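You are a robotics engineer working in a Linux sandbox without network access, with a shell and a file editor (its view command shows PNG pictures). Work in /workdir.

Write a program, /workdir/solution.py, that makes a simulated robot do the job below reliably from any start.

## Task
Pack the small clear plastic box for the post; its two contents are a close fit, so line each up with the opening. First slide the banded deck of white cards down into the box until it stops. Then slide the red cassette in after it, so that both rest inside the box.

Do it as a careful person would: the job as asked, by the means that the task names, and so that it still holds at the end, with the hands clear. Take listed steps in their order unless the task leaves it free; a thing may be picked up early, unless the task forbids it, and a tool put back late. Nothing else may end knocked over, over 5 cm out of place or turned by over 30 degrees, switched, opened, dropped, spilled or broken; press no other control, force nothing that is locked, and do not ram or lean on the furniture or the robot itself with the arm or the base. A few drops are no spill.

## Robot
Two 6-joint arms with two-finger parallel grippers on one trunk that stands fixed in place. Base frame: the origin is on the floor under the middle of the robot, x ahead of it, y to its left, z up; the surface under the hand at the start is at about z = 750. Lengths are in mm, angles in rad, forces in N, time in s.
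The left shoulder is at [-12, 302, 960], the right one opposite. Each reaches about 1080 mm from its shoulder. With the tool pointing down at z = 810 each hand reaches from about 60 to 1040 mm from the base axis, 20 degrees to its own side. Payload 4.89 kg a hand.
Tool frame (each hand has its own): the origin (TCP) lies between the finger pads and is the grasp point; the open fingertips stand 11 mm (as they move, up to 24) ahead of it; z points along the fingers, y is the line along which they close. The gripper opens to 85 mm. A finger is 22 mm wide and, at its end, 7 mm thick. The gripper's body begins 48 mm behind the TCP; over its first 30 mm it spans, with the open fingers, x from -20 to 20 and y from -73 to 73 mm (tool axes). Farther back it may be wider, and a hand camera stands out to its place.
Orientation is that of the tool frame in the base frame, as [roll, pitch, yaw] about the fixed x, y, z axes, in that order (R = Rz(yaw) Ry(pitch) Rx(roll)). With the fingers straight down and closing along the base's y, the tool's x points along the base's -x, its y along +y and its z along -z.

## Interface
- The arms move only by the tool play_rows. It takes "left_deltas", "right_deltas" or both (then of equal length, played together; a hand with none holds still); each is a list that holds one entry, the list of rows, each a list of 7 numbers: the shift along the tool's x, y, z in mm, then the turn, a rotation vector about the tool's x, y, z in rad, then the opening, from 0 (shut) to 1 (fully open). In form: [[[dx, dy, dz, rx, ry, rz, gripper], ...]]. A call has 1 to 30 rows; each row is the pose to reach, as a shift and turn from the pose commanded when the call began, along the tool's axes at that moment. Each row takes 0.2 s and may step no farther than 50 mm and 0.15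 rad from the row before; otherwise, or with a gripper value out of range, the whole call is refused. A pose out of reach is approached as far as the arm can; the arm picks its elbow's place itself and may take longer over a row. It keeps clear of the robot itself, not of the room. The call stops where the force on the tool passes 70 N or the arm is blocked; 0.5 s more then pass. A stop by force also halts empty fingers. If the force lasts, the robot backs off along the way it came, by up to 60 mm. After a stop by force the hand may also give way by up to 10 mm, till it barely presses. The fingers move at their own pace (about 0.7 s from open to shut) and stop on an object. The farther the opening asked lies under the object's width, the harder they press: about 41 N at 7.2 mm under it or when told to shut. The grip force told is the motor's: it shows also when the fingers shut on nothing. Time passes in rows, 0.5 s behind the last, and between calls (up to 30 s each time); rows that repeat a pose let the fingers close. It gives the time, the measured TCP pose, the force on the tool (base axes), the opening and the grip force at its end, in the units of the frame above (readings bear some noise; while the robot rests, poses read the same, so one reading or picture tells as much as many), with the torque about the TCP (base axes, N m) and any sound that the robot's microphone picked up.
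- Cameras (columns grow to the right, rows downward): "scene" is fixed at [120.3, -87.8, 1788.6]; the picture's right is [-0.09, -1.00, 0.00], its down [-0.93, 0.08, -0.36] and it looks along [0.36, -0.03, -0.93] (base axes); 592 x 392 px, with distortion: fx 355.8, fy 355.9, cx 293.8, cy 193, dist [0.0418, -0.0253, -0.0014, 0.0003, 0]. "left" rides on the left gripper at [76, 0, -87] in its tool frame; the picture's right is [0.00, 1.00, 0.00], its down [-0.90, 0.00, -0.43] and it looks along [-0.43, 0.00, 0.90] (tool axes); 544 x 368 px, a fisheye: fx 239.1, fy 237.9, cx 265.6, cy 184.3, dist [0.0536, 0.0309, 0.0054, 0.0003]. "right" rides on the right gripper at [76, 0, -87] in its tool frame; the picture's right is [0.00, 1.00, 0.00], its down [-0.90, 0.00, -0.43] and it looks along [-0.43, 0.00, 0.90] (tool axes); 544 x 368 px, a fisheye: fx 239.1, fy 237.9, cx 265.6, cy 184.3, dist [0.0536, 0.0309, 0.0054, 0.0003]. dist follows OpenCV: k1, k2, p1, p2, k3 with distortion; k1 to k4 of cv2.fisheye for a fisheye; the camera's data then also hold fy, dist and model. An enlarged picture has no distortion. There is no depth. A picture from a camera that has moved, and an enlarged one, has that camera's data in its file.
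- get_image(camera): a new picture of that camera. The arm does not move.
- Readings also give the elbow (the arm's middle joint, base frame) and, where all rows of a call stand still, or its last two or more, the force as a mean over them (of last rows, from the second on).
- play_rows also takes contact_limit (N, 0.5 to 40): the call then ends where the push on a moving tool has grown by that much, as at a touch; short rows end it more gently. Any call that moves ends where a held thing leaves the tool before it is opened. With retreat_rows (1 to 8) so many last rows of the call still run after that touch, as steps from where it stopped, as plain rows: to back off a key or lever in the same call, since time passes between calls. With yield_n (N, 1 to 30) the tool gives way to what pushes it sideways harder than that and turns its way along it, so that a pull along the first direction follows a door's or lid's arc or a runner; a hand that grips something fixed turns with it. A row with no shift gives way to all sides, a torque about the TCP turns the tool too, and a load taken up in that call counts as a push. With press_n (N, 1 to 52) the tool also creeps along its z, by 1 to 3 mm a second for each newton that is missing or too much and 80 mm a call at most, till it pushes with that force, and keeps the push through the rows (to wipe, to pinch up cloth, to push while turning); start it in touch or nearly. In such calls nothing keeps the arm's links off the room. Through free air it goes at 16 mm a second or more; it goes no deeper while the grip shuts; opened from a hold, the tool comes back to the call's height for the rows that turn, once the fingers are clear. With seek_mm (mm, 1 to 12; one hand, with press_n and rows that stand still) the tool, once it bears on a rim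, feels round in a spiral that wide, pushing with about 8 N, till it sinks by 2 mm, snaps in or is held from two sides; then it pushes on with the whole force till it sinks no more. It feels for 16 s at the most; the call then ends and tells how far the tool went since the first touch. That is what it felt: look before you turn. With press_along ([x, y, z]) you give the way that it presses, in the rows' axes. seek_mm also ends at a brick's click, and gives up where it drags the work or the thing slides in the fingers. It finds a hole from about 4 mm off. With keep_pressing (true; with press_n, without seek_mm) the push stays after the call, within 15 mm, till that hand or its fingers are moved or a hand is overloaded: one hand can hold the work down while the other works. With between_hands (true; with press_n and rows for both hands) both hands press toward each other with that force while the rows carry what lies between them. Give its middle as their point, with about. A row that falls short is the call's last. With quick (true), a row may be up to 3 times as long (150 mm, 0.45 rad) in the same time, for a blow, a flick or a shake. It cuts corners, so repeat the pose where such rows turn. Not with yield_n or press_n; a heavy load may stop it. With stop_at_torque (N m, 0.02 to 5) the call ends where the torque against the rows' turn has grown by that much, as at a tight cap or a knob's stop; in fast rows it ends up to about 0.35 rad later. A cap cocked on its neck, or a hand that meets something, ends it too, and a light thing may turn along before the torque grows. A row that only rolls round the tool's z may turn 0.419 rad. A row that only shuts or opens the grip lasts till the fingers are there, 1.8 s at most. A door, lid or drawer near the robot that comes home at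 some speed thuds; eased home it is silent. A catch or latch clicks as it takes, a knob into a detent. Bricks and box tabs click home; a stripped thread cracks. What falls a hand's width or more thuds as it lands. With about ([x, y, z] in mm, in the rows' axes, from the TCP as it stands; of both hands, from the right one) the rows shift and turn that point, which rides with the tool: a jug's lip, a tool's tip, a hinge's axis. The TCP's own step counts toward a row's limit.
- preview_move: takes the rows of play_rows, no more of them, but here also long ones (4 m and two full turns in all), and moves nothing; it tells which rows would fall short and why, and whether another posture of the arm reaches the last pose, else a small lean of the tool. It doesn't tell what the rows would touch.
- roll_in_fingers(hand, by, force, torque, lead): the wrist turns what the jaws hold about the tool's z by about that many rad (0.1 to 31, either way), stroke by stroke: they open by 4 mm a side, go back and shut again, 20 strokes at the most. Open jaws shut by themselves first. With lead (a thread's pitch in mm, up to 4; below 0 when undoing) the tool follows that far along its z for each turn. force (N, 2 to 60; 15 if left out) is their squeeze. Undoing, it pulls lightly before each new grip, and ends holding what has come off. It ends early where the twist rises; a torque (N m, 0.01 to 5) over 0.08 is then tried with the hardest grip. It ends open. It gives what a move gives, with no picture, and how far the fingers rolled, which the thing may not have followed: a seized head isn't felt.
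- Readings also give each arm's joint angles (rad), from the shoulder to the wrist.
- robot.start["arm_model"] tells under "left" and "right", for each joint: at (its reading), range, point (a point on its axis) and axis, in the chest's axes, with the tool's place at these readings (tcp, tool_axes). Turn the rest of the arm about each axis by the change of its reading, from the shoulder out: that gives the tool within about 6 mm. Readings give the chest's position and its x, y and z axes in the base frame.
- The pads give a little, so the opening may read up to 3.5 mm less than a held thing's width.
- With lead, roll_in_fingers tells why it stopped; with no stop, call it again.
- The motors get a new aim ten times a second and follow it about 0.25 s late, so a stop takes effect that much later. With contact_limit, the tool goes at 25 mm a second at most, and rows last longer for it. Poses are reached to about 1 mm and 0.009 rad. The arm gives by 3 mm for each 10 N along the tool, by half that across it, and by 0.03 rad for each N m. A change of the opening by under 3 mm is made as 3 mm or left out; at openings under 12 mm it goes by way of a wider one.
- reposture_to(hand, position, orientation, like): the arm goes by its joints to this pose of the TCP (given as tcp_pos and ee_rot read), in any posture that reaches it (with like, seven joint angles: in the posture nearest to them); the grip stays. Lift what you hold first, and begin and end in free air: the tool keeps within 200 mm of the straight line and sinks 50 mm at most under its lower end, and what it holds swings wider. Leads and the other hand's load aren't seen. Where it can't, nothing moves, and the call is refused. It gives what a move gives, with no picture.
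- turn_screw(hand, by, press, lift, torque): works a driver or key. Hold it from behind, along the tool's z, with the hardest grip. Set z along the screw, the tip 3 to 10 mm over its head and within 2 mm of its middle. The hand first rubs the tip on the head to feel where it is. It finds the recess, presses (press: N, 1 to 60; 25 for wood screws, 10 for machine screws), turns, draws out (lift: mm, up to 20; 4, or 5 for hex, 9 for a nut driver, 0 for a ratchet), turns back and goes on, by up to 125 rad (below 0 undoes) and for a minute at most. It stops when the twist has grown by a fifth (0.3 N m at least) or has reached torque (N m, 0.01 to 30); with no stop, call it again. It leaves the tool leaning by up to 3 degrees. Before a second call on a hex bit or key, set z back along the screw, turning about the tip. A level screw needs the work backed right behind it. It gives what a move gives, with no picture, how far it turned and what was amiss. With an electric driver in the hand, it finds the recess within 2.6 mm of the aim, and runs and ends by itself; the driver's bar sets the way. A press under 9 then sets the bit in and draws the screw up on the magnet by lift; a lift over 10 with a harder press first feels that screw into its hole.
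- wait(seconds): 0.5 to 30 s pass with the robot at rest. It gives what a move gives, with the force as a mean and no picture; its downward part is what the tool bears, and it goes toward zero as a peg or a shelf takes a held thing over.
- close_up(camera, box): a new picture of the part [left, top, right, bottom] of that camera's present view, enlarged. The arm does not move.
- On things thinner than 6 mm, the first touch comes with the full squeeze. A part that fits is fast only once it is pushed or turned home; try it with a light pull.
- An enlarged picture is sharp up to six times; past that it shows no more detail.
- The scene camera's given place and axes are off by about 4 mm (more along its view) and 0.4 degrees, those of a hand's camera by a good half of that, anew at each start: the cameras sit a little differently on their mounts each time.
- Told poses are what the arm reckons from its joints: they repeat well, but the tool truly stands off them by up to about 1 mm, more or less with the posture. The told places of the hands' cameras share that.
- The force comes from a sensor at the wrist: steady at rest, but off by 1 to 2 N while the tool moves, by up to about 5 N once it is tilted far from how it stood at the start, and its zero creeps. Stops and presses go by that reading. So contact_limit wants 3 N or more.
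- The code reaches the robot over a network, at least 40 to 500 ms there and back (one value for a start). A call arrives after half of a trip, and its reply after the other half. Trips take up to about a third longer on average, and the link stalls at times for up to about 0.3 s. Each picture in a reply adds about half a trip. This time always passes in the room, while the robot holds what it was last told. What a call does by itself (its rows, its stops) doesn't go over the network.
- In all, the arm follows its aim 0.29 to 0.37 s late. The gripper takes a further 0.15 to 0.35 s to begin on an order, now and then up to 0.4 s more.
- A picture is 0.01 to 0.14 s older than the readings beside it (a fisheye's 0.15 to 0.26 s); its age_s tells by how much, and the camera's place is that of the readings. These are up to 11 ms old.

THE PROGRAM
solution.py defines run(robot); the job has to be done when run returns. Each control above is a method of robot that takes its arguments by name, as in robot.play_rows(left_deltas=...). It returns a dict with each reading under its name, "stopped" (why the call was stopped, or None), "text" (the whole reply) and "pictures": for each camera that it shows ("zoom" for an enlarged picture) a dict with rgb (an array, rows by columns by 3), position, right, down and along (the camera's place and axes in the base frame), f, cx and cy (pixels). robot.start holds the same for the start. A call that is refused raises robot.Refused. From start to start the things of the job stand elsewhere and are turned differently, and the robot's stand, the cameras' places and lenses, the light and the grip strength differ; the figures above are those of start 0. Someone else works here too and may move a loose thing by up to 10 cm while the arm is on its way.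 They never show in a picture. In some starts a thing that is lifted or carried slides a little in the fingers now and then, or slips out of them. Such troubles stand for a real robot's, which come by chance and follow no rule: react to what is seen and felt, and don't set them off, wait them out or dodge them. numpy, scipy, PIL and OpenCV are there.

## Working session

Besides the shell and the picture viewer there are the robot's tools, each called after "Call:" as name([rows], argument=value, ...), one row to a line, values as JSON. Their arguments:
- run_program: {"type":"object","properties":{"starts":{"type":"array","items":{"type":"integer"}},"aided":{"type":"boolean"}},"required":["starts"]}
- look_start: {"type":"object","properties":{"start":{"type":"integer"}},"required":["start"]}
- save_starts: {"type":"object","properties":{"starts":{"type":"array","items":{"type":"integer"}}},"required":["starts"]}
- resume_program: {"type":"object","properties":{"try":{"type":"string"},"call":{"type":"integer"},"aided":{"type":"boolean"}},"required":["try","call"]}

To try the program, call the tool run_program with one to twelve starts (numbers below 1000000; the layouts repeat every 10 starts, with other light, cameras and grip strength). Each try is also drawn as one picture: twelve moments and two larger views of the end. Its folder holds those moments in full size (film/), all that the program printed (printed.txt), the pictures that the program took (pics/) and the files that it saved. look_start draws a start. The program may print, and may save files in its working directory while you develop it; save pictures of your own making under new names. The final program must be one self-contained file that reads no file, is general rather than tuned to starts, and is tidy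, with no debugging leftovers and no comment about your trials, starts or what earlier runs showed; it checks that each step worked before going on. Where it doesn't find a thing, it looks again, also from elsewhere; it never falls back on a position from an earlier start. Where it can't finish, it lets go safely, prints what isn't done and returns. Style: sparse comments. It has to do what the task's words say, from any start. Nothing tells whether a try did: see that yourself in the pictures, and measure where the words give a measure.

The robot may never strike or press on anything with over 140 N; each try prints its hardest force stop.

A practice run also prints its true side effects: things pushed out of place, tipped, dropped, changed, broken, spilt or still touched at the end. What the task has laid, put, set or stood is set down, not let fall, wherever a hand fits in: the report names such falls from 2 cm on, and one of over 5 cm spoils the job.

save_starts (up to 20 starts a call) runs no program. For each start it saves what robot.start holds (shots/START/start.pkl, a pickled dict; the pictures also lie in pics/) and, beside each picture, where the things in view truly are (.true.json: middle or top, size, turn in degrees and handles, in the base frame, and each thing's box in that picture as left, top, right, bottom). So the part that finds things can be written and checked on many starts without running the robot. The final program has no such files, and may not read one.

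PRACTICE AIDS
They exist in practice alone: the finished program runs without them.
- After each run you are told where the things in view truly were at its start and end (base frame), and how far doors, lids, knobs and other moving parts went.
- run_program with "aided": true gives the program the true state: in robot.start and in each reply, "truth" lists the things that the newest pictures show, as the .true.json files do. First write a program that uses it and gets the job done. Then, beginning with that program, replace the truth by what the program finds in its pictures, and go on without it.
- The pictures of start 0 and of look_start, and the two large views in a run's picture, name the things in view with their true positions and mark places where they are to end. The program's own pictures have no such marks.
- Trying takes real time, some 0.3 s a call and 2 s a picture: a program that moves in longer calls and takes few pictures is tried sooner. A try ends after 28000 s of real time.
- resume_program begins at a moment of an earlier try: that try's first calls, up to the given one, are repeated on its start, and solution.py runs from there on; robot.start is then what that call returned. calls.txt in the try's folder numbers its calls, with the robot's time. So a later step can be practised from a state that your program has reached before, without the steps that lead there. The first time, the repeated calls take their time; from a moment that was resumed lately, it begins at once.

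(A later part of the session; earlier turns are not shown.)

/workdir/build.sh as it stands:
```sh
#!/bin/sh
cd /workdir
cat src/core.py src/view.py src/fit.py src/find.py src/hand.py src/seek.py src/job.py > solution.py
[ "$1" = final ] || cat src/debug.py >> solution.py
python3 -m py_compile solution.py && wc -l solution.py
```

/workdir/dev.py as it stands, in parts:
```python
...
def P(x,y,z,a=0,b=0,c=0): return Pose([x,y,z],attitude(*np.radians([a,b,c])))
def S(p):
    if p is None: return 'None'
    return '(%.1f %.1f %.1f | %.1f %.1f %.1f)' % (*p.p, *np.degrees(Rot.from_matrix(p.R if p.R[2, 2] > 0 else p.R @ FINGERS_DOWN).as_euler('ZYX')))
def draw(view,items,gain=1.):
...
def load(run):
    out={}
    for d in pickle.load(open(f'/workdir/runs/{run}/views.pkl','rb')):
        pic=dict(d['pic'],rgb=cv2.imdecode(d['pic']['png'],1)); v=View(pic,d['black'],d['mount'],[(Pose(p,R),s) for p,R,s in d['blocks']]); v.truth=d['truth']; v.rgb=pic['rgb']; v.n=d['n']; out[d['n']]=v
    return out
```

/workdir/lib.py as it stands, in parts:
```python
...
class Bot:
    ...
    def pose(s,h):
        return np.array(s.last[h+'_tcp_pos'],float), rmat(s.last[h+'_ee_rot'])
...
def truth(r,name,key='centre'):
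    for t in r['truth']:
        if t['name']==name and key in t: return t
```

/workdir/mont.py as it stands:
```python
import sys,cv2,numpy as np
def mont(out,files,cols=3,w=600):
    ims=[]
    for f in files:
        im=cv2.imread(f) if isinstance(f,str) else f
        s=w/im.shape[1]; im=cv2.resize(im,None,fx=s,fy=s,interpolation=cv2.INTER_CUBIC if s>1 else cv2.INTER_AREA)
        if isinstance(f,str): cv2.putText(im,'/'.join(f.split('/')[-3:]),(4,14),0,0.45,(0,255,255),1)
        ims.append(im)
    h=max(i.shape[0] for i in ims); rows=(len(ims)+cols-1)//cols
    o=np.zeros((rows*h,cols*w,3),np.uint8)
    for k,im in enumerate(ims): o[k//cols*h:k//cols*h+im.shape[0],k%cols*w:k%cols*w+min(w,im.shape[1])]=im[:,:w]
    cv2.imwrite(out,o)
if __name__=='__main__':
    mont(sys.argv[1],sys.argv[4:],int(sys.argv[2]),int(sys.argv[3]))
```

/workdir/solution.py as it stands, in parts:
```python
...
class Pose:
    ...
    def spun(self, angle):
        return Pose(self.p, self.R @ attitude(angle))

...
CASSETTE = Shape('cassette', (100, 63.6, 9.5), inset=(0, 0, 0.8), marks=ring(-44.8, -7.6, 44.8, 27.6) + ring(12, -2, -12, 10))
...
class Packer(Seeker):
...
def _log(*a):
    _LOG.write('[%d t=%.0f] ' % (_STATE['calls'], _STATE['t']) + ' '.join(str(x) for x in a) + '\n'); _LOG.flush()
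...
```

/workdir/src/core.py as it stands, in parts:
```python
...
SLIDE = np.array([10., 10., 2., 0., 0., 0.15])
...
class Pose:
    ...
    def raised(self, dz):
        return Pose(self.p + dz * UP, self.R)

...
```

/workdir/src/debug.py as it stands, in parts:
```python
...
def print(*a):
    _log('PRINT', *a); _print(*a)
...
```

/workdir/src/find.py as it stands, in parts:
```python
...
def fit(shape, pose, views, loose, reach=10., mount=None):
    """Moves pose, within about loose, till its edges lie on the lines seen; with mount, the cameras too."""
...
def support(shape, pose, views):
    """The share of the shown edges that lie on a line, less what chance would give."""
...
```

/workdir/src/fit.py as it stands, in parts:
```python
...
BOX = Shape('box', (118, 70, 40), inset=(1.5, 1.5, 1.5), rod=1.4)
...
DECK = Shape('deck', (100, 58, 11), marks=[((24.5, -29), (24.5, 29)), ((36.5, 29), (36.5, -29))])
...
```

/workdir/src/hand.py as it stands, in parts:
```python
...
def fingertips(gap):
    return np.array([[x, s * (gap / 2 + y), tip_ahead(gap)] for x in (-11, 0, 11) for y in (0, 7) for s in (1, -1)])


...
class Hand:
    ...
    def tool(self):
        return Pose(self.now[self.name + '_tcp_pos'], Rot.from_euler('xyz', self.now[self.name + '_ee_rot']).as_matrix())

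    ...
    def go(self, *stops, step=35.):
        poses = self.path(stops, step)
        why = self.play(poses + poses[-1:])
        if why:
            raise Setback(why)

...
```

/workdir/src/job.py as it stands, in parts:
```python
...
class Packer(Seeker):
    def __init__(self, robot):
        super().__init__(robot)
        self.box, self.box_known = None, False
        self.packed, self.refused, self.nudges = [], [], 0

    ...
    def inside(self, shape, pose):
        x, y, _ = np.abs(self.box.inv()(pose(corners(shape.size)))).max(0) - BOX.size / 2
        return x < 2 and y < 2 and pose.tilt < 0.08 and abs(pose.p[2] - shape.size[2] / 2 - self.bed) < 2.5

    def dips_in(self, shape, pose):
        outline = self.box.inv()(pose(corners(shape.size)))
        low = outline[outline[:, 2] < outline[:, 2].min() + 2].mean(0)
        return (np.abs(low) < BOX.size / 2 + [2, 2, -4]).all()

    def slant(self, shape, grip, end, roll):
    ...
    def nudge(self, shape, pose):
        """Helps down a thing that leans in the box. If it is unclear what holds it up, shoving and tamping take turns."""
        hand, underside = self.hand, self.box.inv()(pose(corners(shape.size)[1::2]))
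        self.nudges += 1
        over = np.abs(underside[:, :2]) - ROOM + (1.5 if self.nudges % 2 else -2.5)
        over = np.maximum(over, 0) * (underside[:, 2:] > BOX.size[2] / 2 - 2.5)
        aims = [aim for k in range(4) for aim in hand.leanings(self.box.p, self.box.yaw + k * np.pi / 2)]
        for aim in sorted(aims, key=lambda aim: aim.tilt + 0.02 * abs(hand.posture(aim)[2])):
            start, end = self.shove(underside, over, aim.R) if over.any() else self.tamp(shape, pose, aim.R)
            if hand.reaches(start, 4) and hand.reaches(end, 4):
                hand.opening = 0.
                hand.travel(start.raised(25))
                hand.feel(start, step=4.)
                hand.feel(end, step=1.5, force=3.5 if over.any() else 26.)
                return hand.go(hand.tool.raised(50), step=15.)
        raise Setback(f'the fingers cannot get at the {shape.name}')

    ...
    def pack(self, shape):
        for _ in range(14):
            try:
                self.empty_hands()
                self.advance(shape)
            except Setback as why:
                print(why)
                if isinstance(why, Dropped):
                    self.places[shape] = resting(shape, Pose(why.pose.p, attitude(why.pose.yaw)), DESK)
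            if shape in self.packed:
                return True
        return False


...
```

```bash
cd /workdir && python3 - <<'E'
def sub(f,a,b,n=1):
    s=open(f).read(); assert s.count(a)>=1,(f,a); open(f,'w').write(s.replace(a,b,n))
sub('src/job.py','''        return x < 2 and y < 2 and pose.tilt < 0.08 and abs(pose.p[2] - shape.size[2] / 2 - self.bed) < 2.5
''','''        slack = 2 if shape in self.felt_home else 1
        return x < 2 and y < 2 and pose.tilt < 0.08 * slack and abs(pose.p[2] - shape.size[2] / 2 - self.bed) < 2.5 * slack
''')
sub('src/job.py','''        return (np.abs(low) < BOX.size / 2 + [2, 2, -4]).all()
''','''        return (np.abs(low[:2]) < BOX.size[:2] / 2).all() and low[2] < BOX.size[2] / 2 - 4
''')
sub('src/job.py','''                return hand.go(hand.tool.raised(50), step=15.)
''','''                if hand.tool(fingertips(0.))[:, 2].min() < self.bed + shape.size[2] + 2:
                    self.felt_home.append(shape)
                return hand.go(hand.tool.raised(50), step=15.)
''')
sub('src/job.py',"self.packed, self.refused, self.nudges = [], [], 0","self.packed, self.felt_home, self.refused, self.nudges = [], [], [], 0")
E
grep "#71,73\|#75,77\|locate right deck" runs/018_start71/log.txt | cut -c1-170 | tail -8; python3 - <<'E'
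from dev import *
V=load('018_start71')
vs=[V[71],V[73]]; b=P(811.9,-358.6,802.6,70.1)
p=b*P(-2.8,1.3,-8.5,-0.6,2.3,-4.0); t=vs[0].truth['deck']; print(t)
T=fit(DECK,P(*t['centre'],t['yaw']),vs,SLIDE*0.2,3.); print(S(T),support(DECK,T,vs),support(DECK,p,vs))
ims=[draw(v,[(DECK,q)]) for q in (p,T) for v in vs]
cv2.imwrite('/tmp/a.png',np.vstack([np.hstack([cv2.resize(i,(900,610)) for i in ims[:2]]),np.hstack([cv2.resize(i,(900,610)) for i in ims[2:]])]))
E
```

```text
[56 t=122] locate right deck (403.1 -19.1 756.0 | 86.5 0.0 0.0) sup 0.80 TRUE [402.0, -18.0, 755.0] 86.0 0
[73 t=157]   spot deck #71,73 1 150 0.14(800.4 -361.2 841.0 | -109.1 3.0 2.8) 0.09(856.5 -425.5 839.8 | -47.0 7.4 -1.3)
[73 t=157]   spot deck #71,73 9 150 0.73(809.8 -360.8 794.1 | 69.4 2.3 -4.0) 0.72(809.8 -360.8 793.9 | 69.5 2.1 -4.1)
[73 t=157] locate right deck (809.8 -360.8 794.1 | 69.4 2.3 -4.0) sup 0.73 TRUE [810.0, -360.0, 791.0] 70.0 0
[73 t=157] track #71,73 (811.9 -358.6 802.6 | 70.1 0.0 0.0) sup 0.63 TRUE [812.0, -358.0, 784.0] -110.0 
[77 t=169]   spot deck #75,77 1 150 0.75(810.6 -361.1 792.9 | 70.1 0.9 0.9) 0.73(810.5 -361.0 792.9 | 69.9 1.1 -0.3)
[77 t=169] locate right deck (810.6 -361.1 792.7 | 70.1 0.0 0.0) sup 0.73 TRUE [810.0, -360.0, 791.0] 70.0 0
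[77 t=169] track #75,77 (812.0 -359.0 802.5 | 70.1 0.0 0.0) sup 0.66 TRUE [812.0, -358.0, 784.0] -110.0 
{'name': 'banded card deck', 'centre': [810.0, -360.0, 791.0], 'size': [100.0, 58.0, 11.0], 'yaw': 70.0, 'tilt': 0, 'foot_top_z': [785.0, 796.0]}
(811.1 -360.6 791.1 | 70.1 0.0 0.0) 0.6859607486250733 0.7309715088104495
```

View /tmp/a.png

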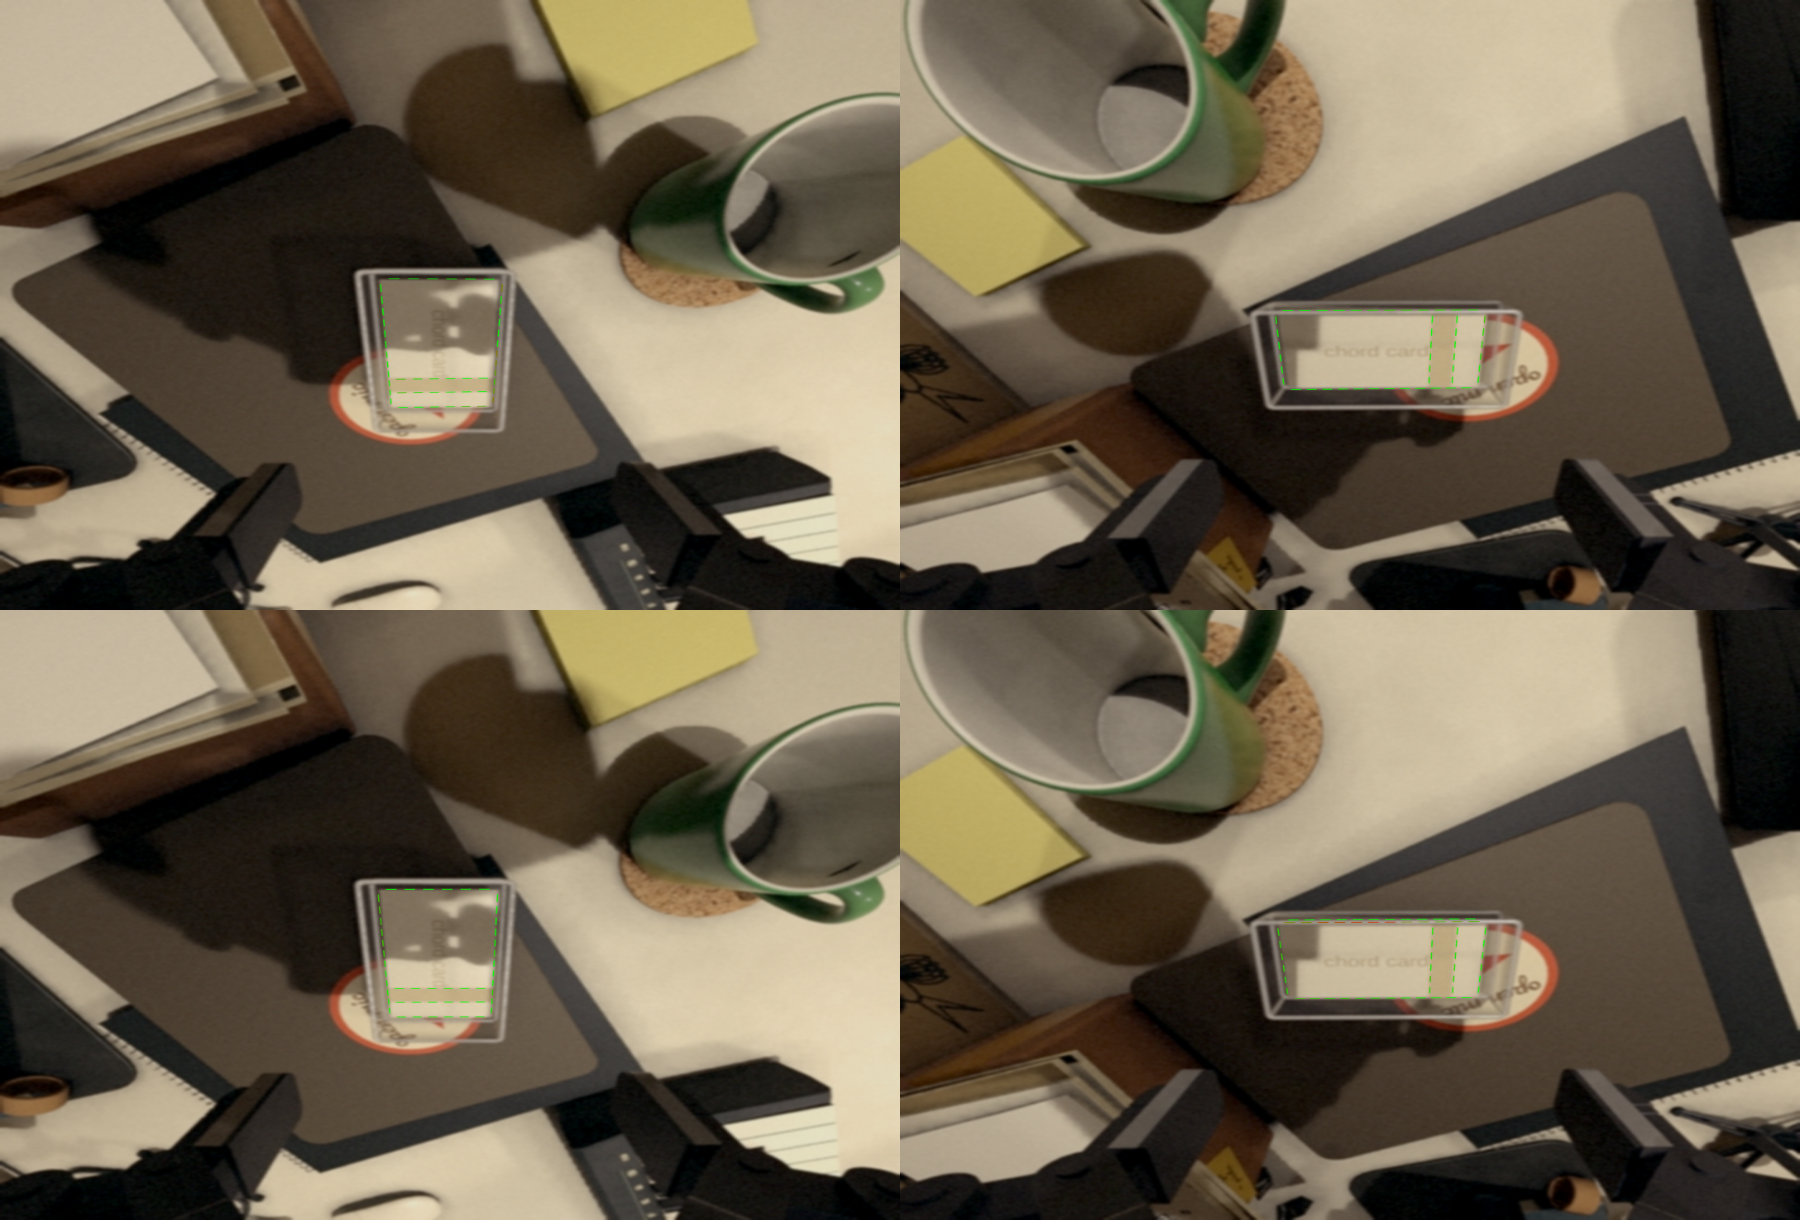

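```bash
cd /workdir && cat > src/hack2.py <<'E'


_suits = Packer.suits
Packer.suits = lambda self, hand, pose, spare: _suits(self, hand, pose, spare) and pose.p[1] < (20 if spare < 0 else -40)
_pick = Packer.pick
_FAKED = []
def _p(self, hand, shape, pose, tool):
    _pick(self, hand, shape, pose, tool)
    if shape is CASSETTE and not _FAKED:
        _FAKED.append(1)
        self.box = self.places[BOX] = Pose(self.box.p + [-55, 60, 0], self.box.R).spun(0.3)
        self.places[DECK] = Pose(self.places[DECK].p + [-55, 60, 0], self.places[DECK].R).spun(0.3)
        _log('FAKED box move')
Packer.pick = _p
E
./build.sh; cat src/hack2.py >> solution.py; python3 -m py_compile solution.py
```

```text
1098 solution.py
```

Call:
run_program(starts=[78,105], aided=true)

```text
start 78: the program ran to its end; ended at 308 s after 138 calls; force stops 0; side effects: none; picture: runs/019_start78/film.png
truly, at the start (base frame, mm): banded card deck middle [379.0, 109.0, 755.0], turned -113.0 degrees; clear card box top [762.0, -358.0, 784.0], turned -110.0 degrees; cassette middle [305.0, -88.0, 755.0], turned 21.0 degrees; mug middle [595.0, -380.0, 803.0], turned 110.0 degrees; coaster middle [595.0, -380.0, 753.0], turned -90.0 degrees; third octave g key middle [625.0, 108.0, 799.0], turned to -0.0 degrees (shut 0.0, open 3.0); third octave a key middle [625.0, 82.0, 799.0], turned to -0.0 degrees (shut 0.0, open 3.0); third octave f key middle [623.0, 133.0, 799.0], turned to -0.0 degrees (shut 0.0, open 3.0); third octave b key middle [624.0, 57.0, 799.0], turned to -0.0 degrees (shut 0.0, open 3.0); third octave e key middle [624.0, 153.0, 799.0], turned to -0.0 degrees (shut 0.0, open 3.0); third octave g sharp key middle [657.0, 96.0, 804.0], turned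 to -0.0 degrees (shut 0.0, open 3.0); third octave f sharp key middle [657.0, 123.0, 804.0], turned to -0.0 degrees (shut 0.0, open 3.0); fourth octave c key middle [626.0, 37.0, 799.0], turned to -0.0 degrees (shut 0.0, open 3.0); third octave a sharp key middle [658.0, 68.0, 804.0], turned to -0.0 degrees (shut 0.0, open 3.0); third octave d key middle [624.0, 179.0, 799.0], turned to -0.0 degrees (shut 0.0, open 3.0); third octave d sharp key middle [656.0, 165.0, 804.0], turned to -0.0 degrees (shut 0.0, open 3.0)
truly, at the end (base frame, mm): banded card deck middle [763.0, -355.0, 791.0], turned -111.0 degrees; clear card box top [763.0, -358.0, 784.0], turned -111.0 degrees; cassette middle [763.0, -359.0, 801.0], turned -111.0 degrees; mug middle [595.0, -380.0, 803.0], turned 110.0 degrees; first octave b key middle [617.0, 392.0, 799.0], turned to -0.0 degrees (shut 0.0, open 3.0); first octave a key middle [618.0, 417.0, 799.0], turned to -0.0 degrees (shut 0.0, open 3.0); second octave c key middle [619.0, 373.0, 799.0], turned to -0.0 degrees (shut 0.0, open 3.0); first octave g key middle [618.0, 443.0, 799.0], turned to -0.0 degrees (shut 0.0, open 3.0); first octave f key middle [616.0, 469.0, 799.0], turned to -0.0 degrees (shut 0.0, open 3.0); second octave d key middle [621.0, 347.0, 799.0], turned to -0.0 degrees (shut 0.0, open 3.0); second octave e key middle [620.0, 320.0, 799.0], turned to -0.0 degrees (shut 0.0, open 3.0); first octave e key middle [617.0, 488.0, 799.0], turned to -0.0 degrees (shut 0.0, open 3.0); second octave f key middle [619.0, 301.0, 799.0], turned to -0.0 degrees (shut 0.0, open 3.0); first octave a sharp key middle [651.0, 404.0, 804.0], turned to -0.0 degrees (shut 0.0, open 3.0); first octave g sharp key middle [650.0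, 431.0, 804.0], turned to -0.0 degrees (shut 0.0, open 3.0); first octave d key middle [617.0, 514.0, 799.0], turned to -0.0 degrees (shut 0.0, open 3.0)
truly, parts that move: third octave g key turns from 0 (shut) to 3 (open) degrees: -0 at the start, -0 to -0 on the way, -0 at the end; third octave a key turns from 0 (shut) to 3 (open) degrees: -0 at the start, -0 to -0 on the way, -0 at the end; third octave f key turns from 0 (shut) to 3 (open) degrees: -0 at the start, -0 to -0 on the way, -0 at the end; third octave b key turns from 0 (shut) to 3 (open) degrees: -0 at the start, -0 to -0 on the way, -0 at the end; third octave e key turns from 0 (shut) to 3 (open) degrees: -0 at the start, -0 to -0 on the way, -0 at the end; third octave g sharp key turns from 0 (shut) to 3 (open) degrees: -0 at the start, -0 to -0 on the way, -0 at the end; third octave f sharp key turns from 0 (shut) to 3 (open) degrees: -0 at the start, -0 to -0 on the way, -0 at the end; fourth octave c key turns from 0 (shut) to 3 (open) degrees: -0 at the start, -0 to -0 on the way, -0 at the end
the deck slipped out of the fingers
the deck is not where it was
the box is not where it was
the deck is in the box
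the cassette is in the box

start 105: the program ran to its end; ended at 315 s after 133 calls; force stops 0; side effects: none; picture: runs/019_start105/film.png
truly, at the start (base frame, mm): banded card deck middle [783.0, 128.0, 755.0], turned 2.0 degrees; clear card box top [1062.0, -358.0, 784.0], turned -110.0 degrees; cassette middle [619.0, -390.0, 755.0], turned -66.0 degrees; mug middle [895.0, -380.0, 803.0], turned 110.0 degrees; coaster middle [895.0, -380.0, 753.0], turned -90.0 degrees
truly, at the end (base frame, mm): banded card deck middle [1062.0, -358.0, 791.0], turned -112.0 degrees; clear card box top [1061.0, -358.0, 784.0], turned -111.0 degrees; cassette middle [1062.0, -355.0, 801.0], turned 68.0 degrees
truly, parts that move: laptop lid turns from 0 (shut) to 110 (open) degrees: -0 at the start, -0 to -0 on the way, -0 at the end; notebook cover turns from 0 (shut) to 178 (open) degrees: -0 at the start, -0 to -0 on the way, -0 at the end; fifth octave c key turns from 0 (shut) to 3 (open) degrees: -0 at the start, -0 to -0 on the way, -0 at the end; fourth octave a sharp key turns from 0 (shut) to 3 (open) degrees: -0 at the start, -0 to -0 on the way, -0 at the end; fourth octave b key turns from 0 (shut) to 3 (open) degrees: -0 at the start, -0 to -0 on the way, -0 at the end; fourth octave a key turns from 0 (shut) to 3 (open) degrees: -0 at the start, -0 to -0 on the way, -0 at the end; fourth octave g sharp key turns from 0 (shut) to 3 (open) degrees: -0 at the start, -0 to -0 on the way, -0 at the end; fourth octave g key turns from 0 (shut) to 3 (open) degrees: -0 at the start, -0 to -0 on the way, -0 at the end
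the box is not where it was
the deck is in the box
the cassette is in the box
```

```bash
cd /workdir && for s in 78 105; do echo == $s; grep -v "spot\|fence" runs/019_start$s/log.txt | grep "locate\|survey\|via\|FAKED\|inside\|nudged\|PRINT\|STOP\|text\|track" | cut -c1-140; done
```

```text
== 78
[13 t=36] locate right box (762.6 -356.4 800.6 | 69.6 0.0 0.0) sup 0.62 TRUE [762.0, -358.0, 784.0] -110.0 
[27 t=59] survey (762.0 -357.2 801.6 | 69.8 0.0 0.0) sup 0.72 TRUE [762.0, -358.0, 784.0] -110.0  mount [-0.99  0.03 -1.  ] [ 0.01  0.03 -0.
[33 t=76] locate left deck (378.5 110.6 756.5 | -113.2 0.0 0.0) sup 0.76 TRUE [379.0, 109.0, 755.0] -113.0 0
[50 t=109] survey (379.1 109.5 756.1 | -113.3 0.0 0.0) sup 0.86 TRUE [379.0, 109.0, 755.0] -113.0 0 mount [-1.65 -0.15  0.45] [ 0.03  0.09 -
[54 t=118] locate left deck (379.1 109.5 755.4 | -113.3 0.0 0.0) sup 0.86 TRUE [379.0, 109.0, 755.0] -113.0 0
[61 t=132] via [379. 110. 765.] [460.  60. 750.] [460. -60. 768.]
[62 t=136]   STOP stopped in row 15 (left hand): the held thing left the tool [443.9, -96.3, 784.8] [-0.1, 0.4, 0.1] 46.0
[62 t=136] PRINT the deck slipped out of the fingers
[67 t=151] locate right deck (467.0 -62.2 755.5 | -113.7 0.0 0.0) sup 0.87 TRUE [467.0, -63.0, 755.0] -113.0 0
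[69 t=159] PRINT the deck is not where it was
[73 t=166] locate right deck (452.9 33.8 755.1 | -113.6 0.0 0.0) sup 0.86 TRUE [452.0, 32.0, 755.0] -113.0 0
[80 t=181] via [452.  34. 765.] [ 520. -220.  750.] [ 770. -337.  874.]
[82 t=187] track #82 (761.9 -357.1 801.7 | 69.8 0.0 0.0) sup 0.82 TRUE [762.0, -358.0, 784.0] -110.0 
[92 t=208] locate right deck (762.4 -354.1 791.2 | -110.3 0.0 0.0) sup 0.75 TRUE [762.0, -355.0, 791.0] -110.0 0
[92 t=208] track #90,92 (762.1 -356.8 801.9 | 70.0 0.0 0.0) sup 0.71 TRUE [762.0, -358.0, 784.0] -110.0 
[92 t=208] inside True (2.7 0.6 -10.6 | 179.8 0.0 0.0) dz 0.9
[96 t=218] locate right cassette (305.1 -87.1 754.7 | 20.7 0.0 0.0) sup 0.69 TRUE [305.0, -88.0, 755.0] 21.0 0
[103 t=231] FAKED box move
[103 t=231] via [306. -87. 765.] [ 340. -180.  750.] [ 708. -275.  874.]
[105 t=238] PRINT the box is not where it was
[105 t=238] via [ 708. -275.  871.] [ 620. -260.  750.] [ 520. -240.  767.]
[108 t=243]   STOP stopped in row 8 (right hand): touch [517.8, -282.0, 771.8] [0.2, 0.8, 0.9] 63.6
[114 t=254] locate right box (762.1 -357.1 801.7 | 69.8 0.0 0.0) sup 0.67 TRUE [762.0, -358.0, 784.0] -110.0 
[118 t=263] locate right cassette (520.1 -241.6 754.7 | 87.0 0.0 0.0) sup 0.76 TRUE [520.0, -242.0, 755.0] 87.0 0
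[125 t=274] via [ 519. -243.  764.] [ 600. -260.  750.] [ 770. -337.  873.]
[128 t=283] track #128 (762.2 -356.9 801.7 | 69.8 0.0 0.0) sup 0.76 TRUE [762.0, -358.0, 784.0] -110.0 
[137 t=302] locate right cassette (762.8 -358.1 800.9 | -111.0 0.0 0.0) sup 0.66 TRUE [763.0, -359.0, 801.0] -111.0 0
[137 t=302] track #135,137 (763.4 -356.7 801.8 | 69.3 0.0 0.0) sup 0.72 TRUE [763.0, -358.0, 784.0] -111.0 
[137 t=302] inside True (-1.5 0.0 -0.9 | 179.7 0.0 0.0) dz 0.3
[138 t=308] PRINT the deck is in the box
[138 t=308] PRINT the cassette is in the box
== 105
[14 t=38] locate right box (1065.9 -359.8 801.8 | 69.7 0.0 0.0) sup 0.40 TRUE [1062.0, -358.0, 784.0] -110.0 
[26 t=59] survey (1063.3 -359.2 802.4 | 69.8 0.0 0.0) sup 0.72 TRUE [1062.0, -358.0, 784.0] -110.0  mount [ 1.03 -1.33 -2.21] [ 0.03 -0.24 -
[31 t=74] locate left deck (784.0 127.8 758.0 | 1.8 0.0 0.0) sup 0.71 TRUE [783.0, 128.0, 755.0] 2.0 0
[46 t=104] survey (783.2 127.3 756.0 | 1.9 0.0 0.0) sup 0.84 TRUE [783.0, 128.0, 755.0] 2.0 0 mount [-1.87 -2.3   0.52] [-0.18  0.27  0.11]
[50 t=112] locate left deck (783.1 127.2 756.1 | 1.8 0.0 0.0) sup 0.88 TRUE [783.0, 128.0, 755.0] 2.0 0
[57 t=124] via [784. 127. 766.] [780.  20. 750.] [760. -60. 768.]
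[60 t=130]   STOP stopped in row 8 (left hand): touch [719.7, -61.1, 773.7] [-0.9, 0.0, 1.4] 58.0
[67 t=150] locate right deck (760.9 -60.2 756.0 | 2.3 0.0 0.0) sup 0.88 TRUE [760.0, -59.0, 755.0] 2.0 0
[74 t=165] via [762. -60. 766.] [ 820. -220.  750.] [1056. -380.  887.]
[77 t=173] track #77 (1063.0 -359.2 802.5 | 70.1 0.0 0.0) sup 0.60 TRUE [1062.0, -358.0, 784.0] -110.0 
[86 t=193] locate right deck (1064.6 -358.6 792.1 | -110.7 0.0 0.0) sup 0.71 TRUE [1063.0, -358.0, 791.0] -111.0 0
[86 t=193] track #84,86 (1062.9 -359.3 803.0 | 69.7 0.0 0.0) sup 0.71 TRUE [1062.0, -358.0, 784.0] -110.0 
[86 t=193] inside True (1.2 -1.4 -10.9 | 179.6 0.0 0.0) dz 0.6
[90 t=202] locate right cassette (620.4 -390.9 755.0 | -66.1 0.0 0.0) sup 0.80 TRUE [619.0, -390.0, 755.0] -66.0 0
[98 t=221] FAKED box move
[98 t=221] via [ 619. -388.  764.] [ 880. -260.  750.] [1007. -321.  881.]
[101 t=231] PRINT the box is not where it was
[101 t=231] via [1008. -322.  883.] [ 900. -260.  750.] [ 800. -260.  767.]
[104 t=238]   STOP stopped in row 8 (right hand): touch [802.3, -219.7, 770.2] [-0.3, 0.4, 0.6] 63.5
[110 t=248] locate right box (1063.0 -359.8 802.0 | 69.7 0.0 0.0) sup 0.58 TRUE [1062.0, -358.0, 784.0] -110.0 
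[114 t=259] locate right cassette (800.8 -258.2 755.4 | 86.4 0.0 0.0) sup 0.77 TRUE [799.0, -258.0, 755.0] 87.0 0
[121 t=272] via [ 801. -261.  764.] [ 900. -260.  750.] [1055. -380.  887.]
[123 t=276] track #123 (1062.8 -359.4 802.2 | 69.9 0.0 0.0) sup 0.61 TRUE [1062.0, -358.0, 784.0] -110.0 
[132 t=294] locate right cassette (1063.7 -356.2 802.3 | 68.3 0.0 0.0) sup 0.58 TRUE [1062.0, -355.0, 801.0] 68.0 0
[132 t=294] track #130,132 (1061.9 -359.3 802.4 | 68.5 0.0 0.0) sup 0.72 TRUE [1061.0, -358.0, 784.0] -111.0 
[132 t=294] inside True (3.5 -0.5 -0.1 | -0.1 0.0 0.0) dz 1.1
[133 t=315] PRINT the deck is in the box
[133 t=315] PRINT the cassette is in the box
```

View /workdir/runs/019_start105/film.png

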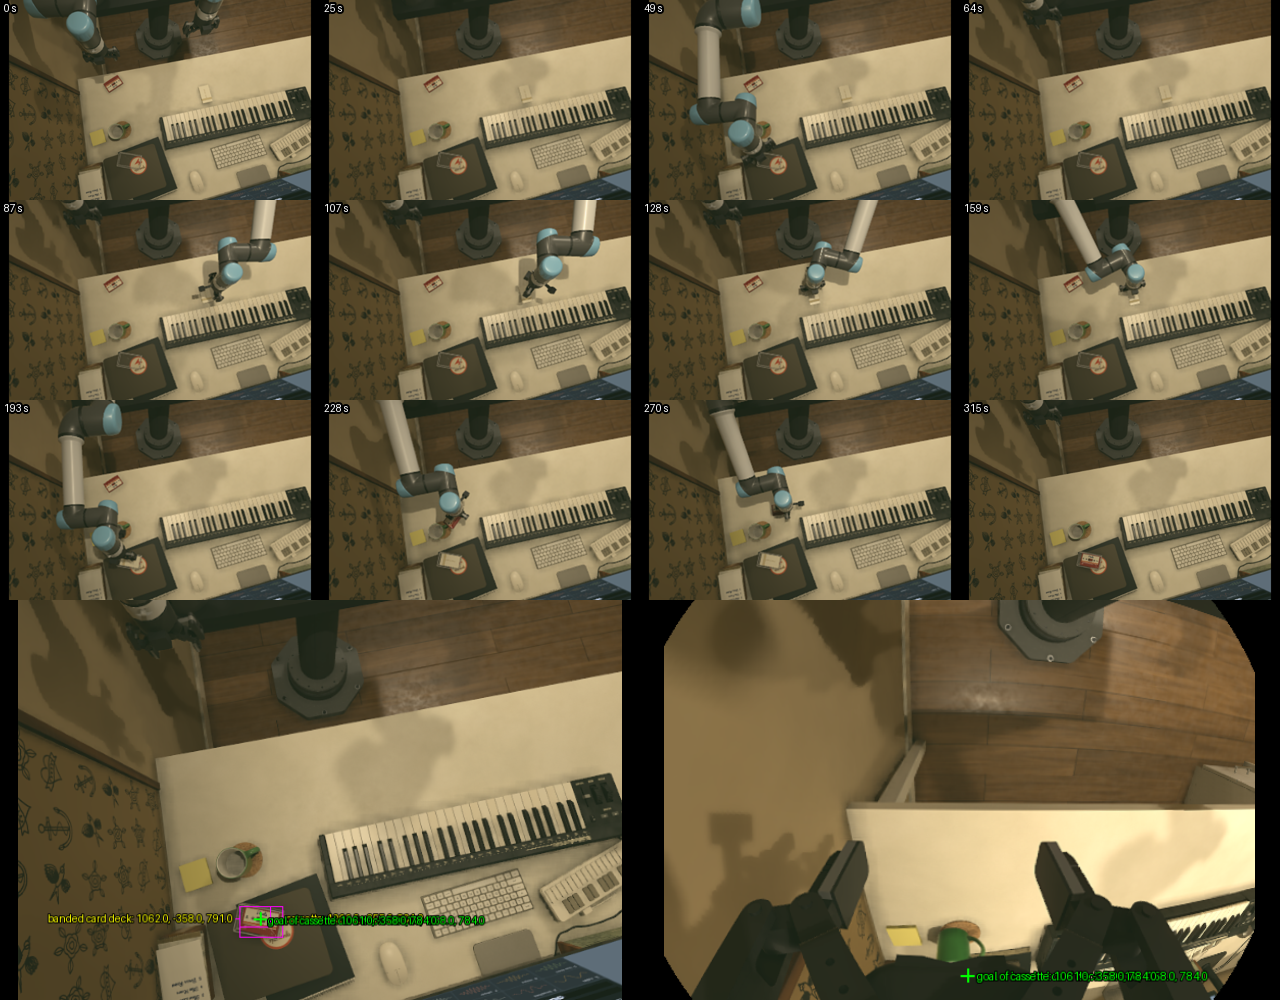

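```bash
cd /workdir && python3 - <<'E'
def sub(f,a,b,n=1):
    s=open(f).read(); assert s.count(a)>=1,(f,a); open(f,'w').write(s.replace(a,b,n))
sub('src/job.py','''            except Setback as why:
                print(why)
                if isinstance''','''            except (Setback, self.hand.robot.Refused) as why:
                print(why)
                if isinstance''')
sub('src/job.py','for _ in range(14):','for _ in range(16):')
E
./build.sh
```

```text
1098 solution.py
```

Call:
run_program(starts=[80,81,82,83,84,86,87,88,89,115,125,135])

```text
start 80: the program ran to its end; ended at 189 s after 80 calls; force stops 0; side effects: none; picture: runs/020_start80/film.png
truly, at the start (base frame, mm): banded card deck middle [343.0, 55.0, 755.0], turned -24.0 degrees; clear card box top [762.0, -358.0, 784.0], turned -110.0 degrees; cassette middle [430.0, -417.0, 755.0], turned 29.0 degrees; fourth octave f key middle [626.0, -35.0, 799.0], turned to -0.0 degrees (shut 0.0, open 3.0); fourth octave e key middle [627.0, -15.0, 799.0], turned to -0.0 degrees (shut 0.0, open 3.0); fourth octave g key middle [628.0, -60.0, 799.0], turned to -0.0 degrees (shut 0.0, open 3.0); fourth octave a key middle [629.0, -86.0, 799.0], turned to -0.0 degrees (shut 0.0, open 3.0); fourth octave d key middle [628.0, 11.0, 799.0], turned to -0.0 degrees (shut 0.0, open 3.0); fourth octave b key middle [628.0, -111.0, 799.0], turned to -0.0 degrees (shut 0.0, open 3.0); fourth octave c key middle [626.0, 37.0, 799.0], turned to -0.0 degrees (shut 0.0, open 3.0); fourth octave f sharp key middle [660.0, -45.0, 804.0], turned to -0.0 degrees (shut 0.0, open 3.0); third octave b key middle [624.0, 56.0, 799.0], turned to -0.0 degrees (shut 0.0, open 3.0);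 fourth octave d sharp key middle [659.0, -3.0, 804.0], turned to -0.0 degrees (shut 0.0, open 3.0); fourth octave g sharp key middle [661.0, -72.0, 804.0], turned to -0.0 degrees (shut 0.0, open 3.0); fifth octave c key middle [637.0, -133.0, 799.0], turned to -0.0 degrees (shut 0.0, open 3.0); fourth octave c sharp key middle [659.0, 26.0, 804.0], turned to -0.0 degrees (shut 0.0, open 3.0)
truly, at the end (base frame, mm): banded card deck middle [761.0, -354.0, 791.0], turned -110.0 degrees; clear card box top [761.0, -357.0, 784.0], turned -110.0 degrees; cassette middle [760.0, -359.0, 801.0], turned 70.0 degrees; mug middle [595.0, -380.0, 803.0], turned 110.0 degrees; first octave b key middle [617.0, 392.0, 799.0], turned to -0.0 degrees (shut 0.0, open 3.0); first octave a key middle [618.0, 417.0, 799.0], turned to -0.0 degrees (shut 0.0, open 3.0); second octave c key middle [619.0, 373.0, 799.0], turned to -0.0 degrees (shut 0.0, open 3.0); first octave g key middle [618.0, 443.0, 799.0], turned to -0.0 degrees (shut 0.0, open 3.0); first octave f key middle [616.0, 469.0, 799.0], turned to -0.0 degrees (shut 0.0, open 3.0); second octave d key middle [621.0, 346.0, 799.0], turned to -0.0 degrees (shut 0.0, open 3.0); first octave e key middle [617.0, 488.0, 799.0], turned to -0.0 degrees (shut 0.0, open 3.0); second octave e key middle [620.0, 320.0, 799.0], turned to -0.0 degrees (shut 0.0, open 3.0); second octave f key middle [619.0, 301.0, 799.0], turned to -0.0 degrees (shut 0.0, open 3.0); first octave a sharp key middle [651.0, 403.0, 804.0], turned to -0.0 degrees (shut 0.0, open 3.0); first octave g sharp key middle [650.0, 431.0, 804.0], turned to -0.0 degrees (shut 0.0, open 3.0); first octave d key middle [617.0, 514.0, 799.0], turned to -0.0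 degrees (shut 0.0, open 3.0)
truly, parts that move: fourth octave f key turns from 0 (shut) to 3 (open) degrees: -0 at the start, -0 to -0 on the way, -0 at the end; fourth octave e key turns from 0 (shut) to 3 (open) degrees: -0 at the start, -0 to -0 on the way, -0 at the end; fourth octave g key turns from 0 (shut) to 3 (open) degrees: -0 at the start, -0 to -0 on the way, -0 at the end; fourth octave a key turns from 0 (shut) to 3 (open) degrees: -0 at the start, -0 to -0 on the way, -0 at the end; fourth octave d key turns from 0 (shut) to 3 (open) degrees: -0 at the start, -0 to -0 on the way, -0 at the end; fourth octave b key turns from 0 (shut) to 3 (open) degrees: -0 at the start, -0 to -0 on the way, -0 at the end; fourth octave c key turns from 0 (shut) to 3 (open) degrees: -0 at the start, -0 to -0 on the way, -0 at the end; fourth octave f sharp key turns from 0 (shut) to 3 (open) degrees: -0 at the start, -0 to -0 on the way, -0 at the end
the deck is not where it was
the deck is in the box
the cassette is in the box

start 81: the program ran to its end; ended at 208 s after 80 calls; force stops 0; side effects: none; picture: runs/020_start81/film.png
truly, at the start (base frame, mm): banded card deck middle [401.0, -9.0, 755.0], turned 87.0 degrees; clear card box top [812.0, -358.0, 784.0], turned -110.0 degrees; cassette middle [421.0, -342.0, 755.0], turned -15.0 degrees; fourth octave e key middle [677.0, -15.0, 799.0], turned to -0.0 degrees (shut 0.0, open 3.0); fourth octave f key middle [676.0, -35.0, 799.0], turned to -0.0 degrees (shut 0.0, open 3.0); fourth octave d key middle [678.0, 11.0, 799.0], turned to -0.0 degrees (shut 0.0, open 3.0); fourth octave g key middle [678.0, -60.0, 799.0], turned to -0.0 degrees (shut 0.0, open 3.0);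 fourth octave c key middle [676.0, 37.0, 799.0], turned to -0.0 degrees (shut 0.0, open 3.0); third octave b key middle [674.0, 57.0, 799.0], turned to -0.0 degrees (shut 0.0, open 3.0); fourth octave a key middle [679.0, -86.0, 799.0], turned to -0.0 degrees (shut 0.0, open 3.0); fourth octave d sharp key middle [709.0, -3.0, 804.0], turned to -0.0 degrees (shut 0.0, open 3.0); fourth octave f sharp key middle [710.0, -45.0, 804.0], turned to -0.0 degrees (shut 0.0, open 3.0); fourth octave c sharp key middle [709.0, 26.0, 804.0], turned to -0.0 degrees (shut 0.0, open 3.0); third octave a key middle [675.0, 82.0, 799.0], turned to -0.0 degrees (shut 0.0, open 3.0); fourth octave b key middle [678.0, -111.0, 799.0], turned to -0.0 degrees (shut 0.0, open 3.0); fourth octave g sharp key middle [711.0, -72.0, 804.0], turned to -0.0 degrees (shut 0.0, open 3.0)
truly, at the end (base frame, mm): banded card deck middle [813.0, -354.0, 791.0], turned 70.0 degrees; clear card box top [812.0, -357.0, 784.0], turned -110.0 degrees; cassette middle [811.0, -359.0, 801.0], turned 70.0 degrees; mug middle [645.0, -380.0, 803.0], turned 110.0 degrees; first octave b key middle [667.0, 392.0, 799.0], turned to -0.0 degrees (shut 0.0, open 3.0); first octave a key middle [668.0, 417.0, 799.0], turned to -0.0 degrees (shut 0.0, open 3.0); second octave c key middle [669.0, 373.0, 799.0], turned to -0.0 degrees (shut 0.0, open 3.0); first octave g key middle [668.0, 443.0, 799.0], turned to -0.0 degrees (shut 0.0, open 3.0); first octave f key middle [666.0, 469.0, 799.0], turned to -0.0 degrees (shut 0.0, open 3.0); second octave d key middle [671.0, 347.0, 799.0], turned to -0.0 degrees (shut 0.0, open 3.0); first octave e key middle [667.0, 488.0, 799.0], turned to -0.0 degrees (shut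 0.0, open 3.0); second octave e key middle [670.0, 320.0, 799.0], turned to -0.0 degrees (shut 0.0, open 3.0); second octave f key middle [669.0, 301.0, 799.0], turned to -0.0 degrees (shut 0.0, open 3.0); first octave d key middle [667.0, 514.0, 799.0], turned to -0.0 degrees (shut 0.0, open 3.0); first octave a sharp key middle [701.0, 404.0, 804.0], turned to -0.0 degrees (shut 0.0, open 3.0); first octave g sharp key middle [700.0, 431.0, 804.0], turned to -0.0 degrees (shut 0.0, open 3.0)
truly, parts that move: fourth octave e key turns from 0 (shut) to 3 (open) degrees: -0 at the start, -0 to -0 on the way, -0 at the end; fourth octave f key turns from 0 (shut) to 3 (open) degrees: -0 at the start, -0 to -0 on the way, -0 at the end; fourth octave d key turns from 0 (shut) to 3 (open) degrees: -0 at the start, -0 to -0 on the way, -0 at the end; fourth octave g key turns from 0 (shut) to 3 (open) degrees: -0 at the start, -0 to -0 on the way, -0 at the end; fourth octave c key turns from 0 (shut) to 3 (open) degrees: -0 at the start, -0 to -0 on the way, -0 at the end; third octave b key turns from 0 (shut) to 3 (open) degrees: -0 at the start, -0 to -0 on the way, -0 at the end; fourth octave a key turns from 0 (shut) to 3 (open) degrees: -0 at the start, -0 to -0 on the way, -0 at the end; fourth octave d sharp key turns from 0 (shut) to 3 (open) degrees: -0 at the start, -0 to -0 on the way, -0 at the end
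the deck is not where it was
the deck is in the box
the cassette is in the box

start 82: the program ran to its end; ended at 179 s after 75 calls; force stops 0; side effects: none; picture: runs/020_start82/film.png
truly, at the start (base frame, mm): banded card deck middle [434.0, 69.0, 755.0], turned -168.0 degrees; clear card box top [812.0, -408.0, 784.0], turned -110.0 degrees; cassette middle [338.0, -109.0, 755.0], turned 108.0 degrees; third octave f key middle [673.0, 83.0, 799.0], turned to -0.0 degrees (shut 0.0, open 3.0); third octave e key middle [674.0, 102.0, 799.0], turned to -0.0 degrees (shut 0.0, open 3.0); third octave d key middle [674.0, 129.0, 799.0], turned to -0.0 degrees (shut 0.0, open 3.0); third octave g key middle [675.0, 58.0, 799.0], turned to -0.0 degrees (shut 0.0, open 3.0); third octave c key middle [673.0, 155.0, 799.0], turned to -0.0 degrees (shut 0.0, open 3.0); third octave a key middle [675.0, 32.0, 799.0], turned to -0.0 degrees (shut 0.0, open 3.0); third octave d sharp key middle [706.0, 115.0, 804.0], turned to -0.0 degrees (shut 0.0, open 3.0); third octave f sharp key middle [707.0, 73.0, 804.0], turned to -0.0 degrees (shut 0.0, open 3.0); second octave b key middle [671.0, 174.0, 799.0], turned to -0.0 degrees (shut 0.0, open 3.0); third octave c sharp key middle [705.0, 144.0, 804.0], turned to -0.0 degrees (shut 0.0, open 3.0); third octave g sharp key middle [707.0, 45.0, 804.0], turned to -0.0 degrees (shut 0.0, open 3.0); third octave b key middle [674.0, 6.0, 799.0], turned to -0.0 degrees (shut 0.0, open 3.0); second octave a key middle [672.0, 200.0, 799.0], turned to -0.0 degrees (shut 0.0, open 3.0)
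truly, at the end (base frame, mm): banded card deck middle [815.0, -404.0, 791.0], turned 70.0 degrees; clear card box top [812.0, -407.0, 784.0], turned -110.0 degrees; cassette middle [811.0, -410.0, 801.0], turned 70.0 degrees; mug middle [645.0, -430.0, 803.0], turned 110.0 degrees; first octave f key middle [666.0, 419.0, 799.0], turned to -0.0 degrees (shut 0.0, open 3.0); first octave g key middle [668.0, 393.0, 799.0], turned to -0.0 degrees (shut 0.0, open 3.0); first octave e key middle [667.0, 438.0, 799.0], turned to -0.0 degrees (shut 0.0, open 3.0); first octave a key middle [668.0, 367.0, 799.0], turned to -0.0 degrees (shut 0.0, open 3.0); volume slider middle [655.0, 523.0, 813.0], slid to 22.0 (shut 0.0, open 44.0); first octave b key middle [667.0, 342.0, 799.0], turned to -0.0 degrees (shut 0.0, open 3.0); first octave d key middle [667.0, 464.0, 799.0], turned to -0.0 degrees (shut 0.0, open 3.0); second octave c key middle [669.0, 323.0, 799.0], turned to -0.0 degrees (shut 0.0, open 3.0); first octave c key middle [666.0, 490.0, 799.0], turned to -0.0 degrees (shut 0.0, open 3.0); second octave d key middle [671.0, 296.0, 799.0], turned to -0.0 degrees (shut 0.0, open 3.0); first octave f sharp key middle [700.0, 409.0, 804.0], turned to -0.0 degrees (shut 0.0, open 3.0); first octave g sharp key middle [700.0, 381.0, 804.0], turned to -0.0 degrees (shut 0.0, open 3.0)
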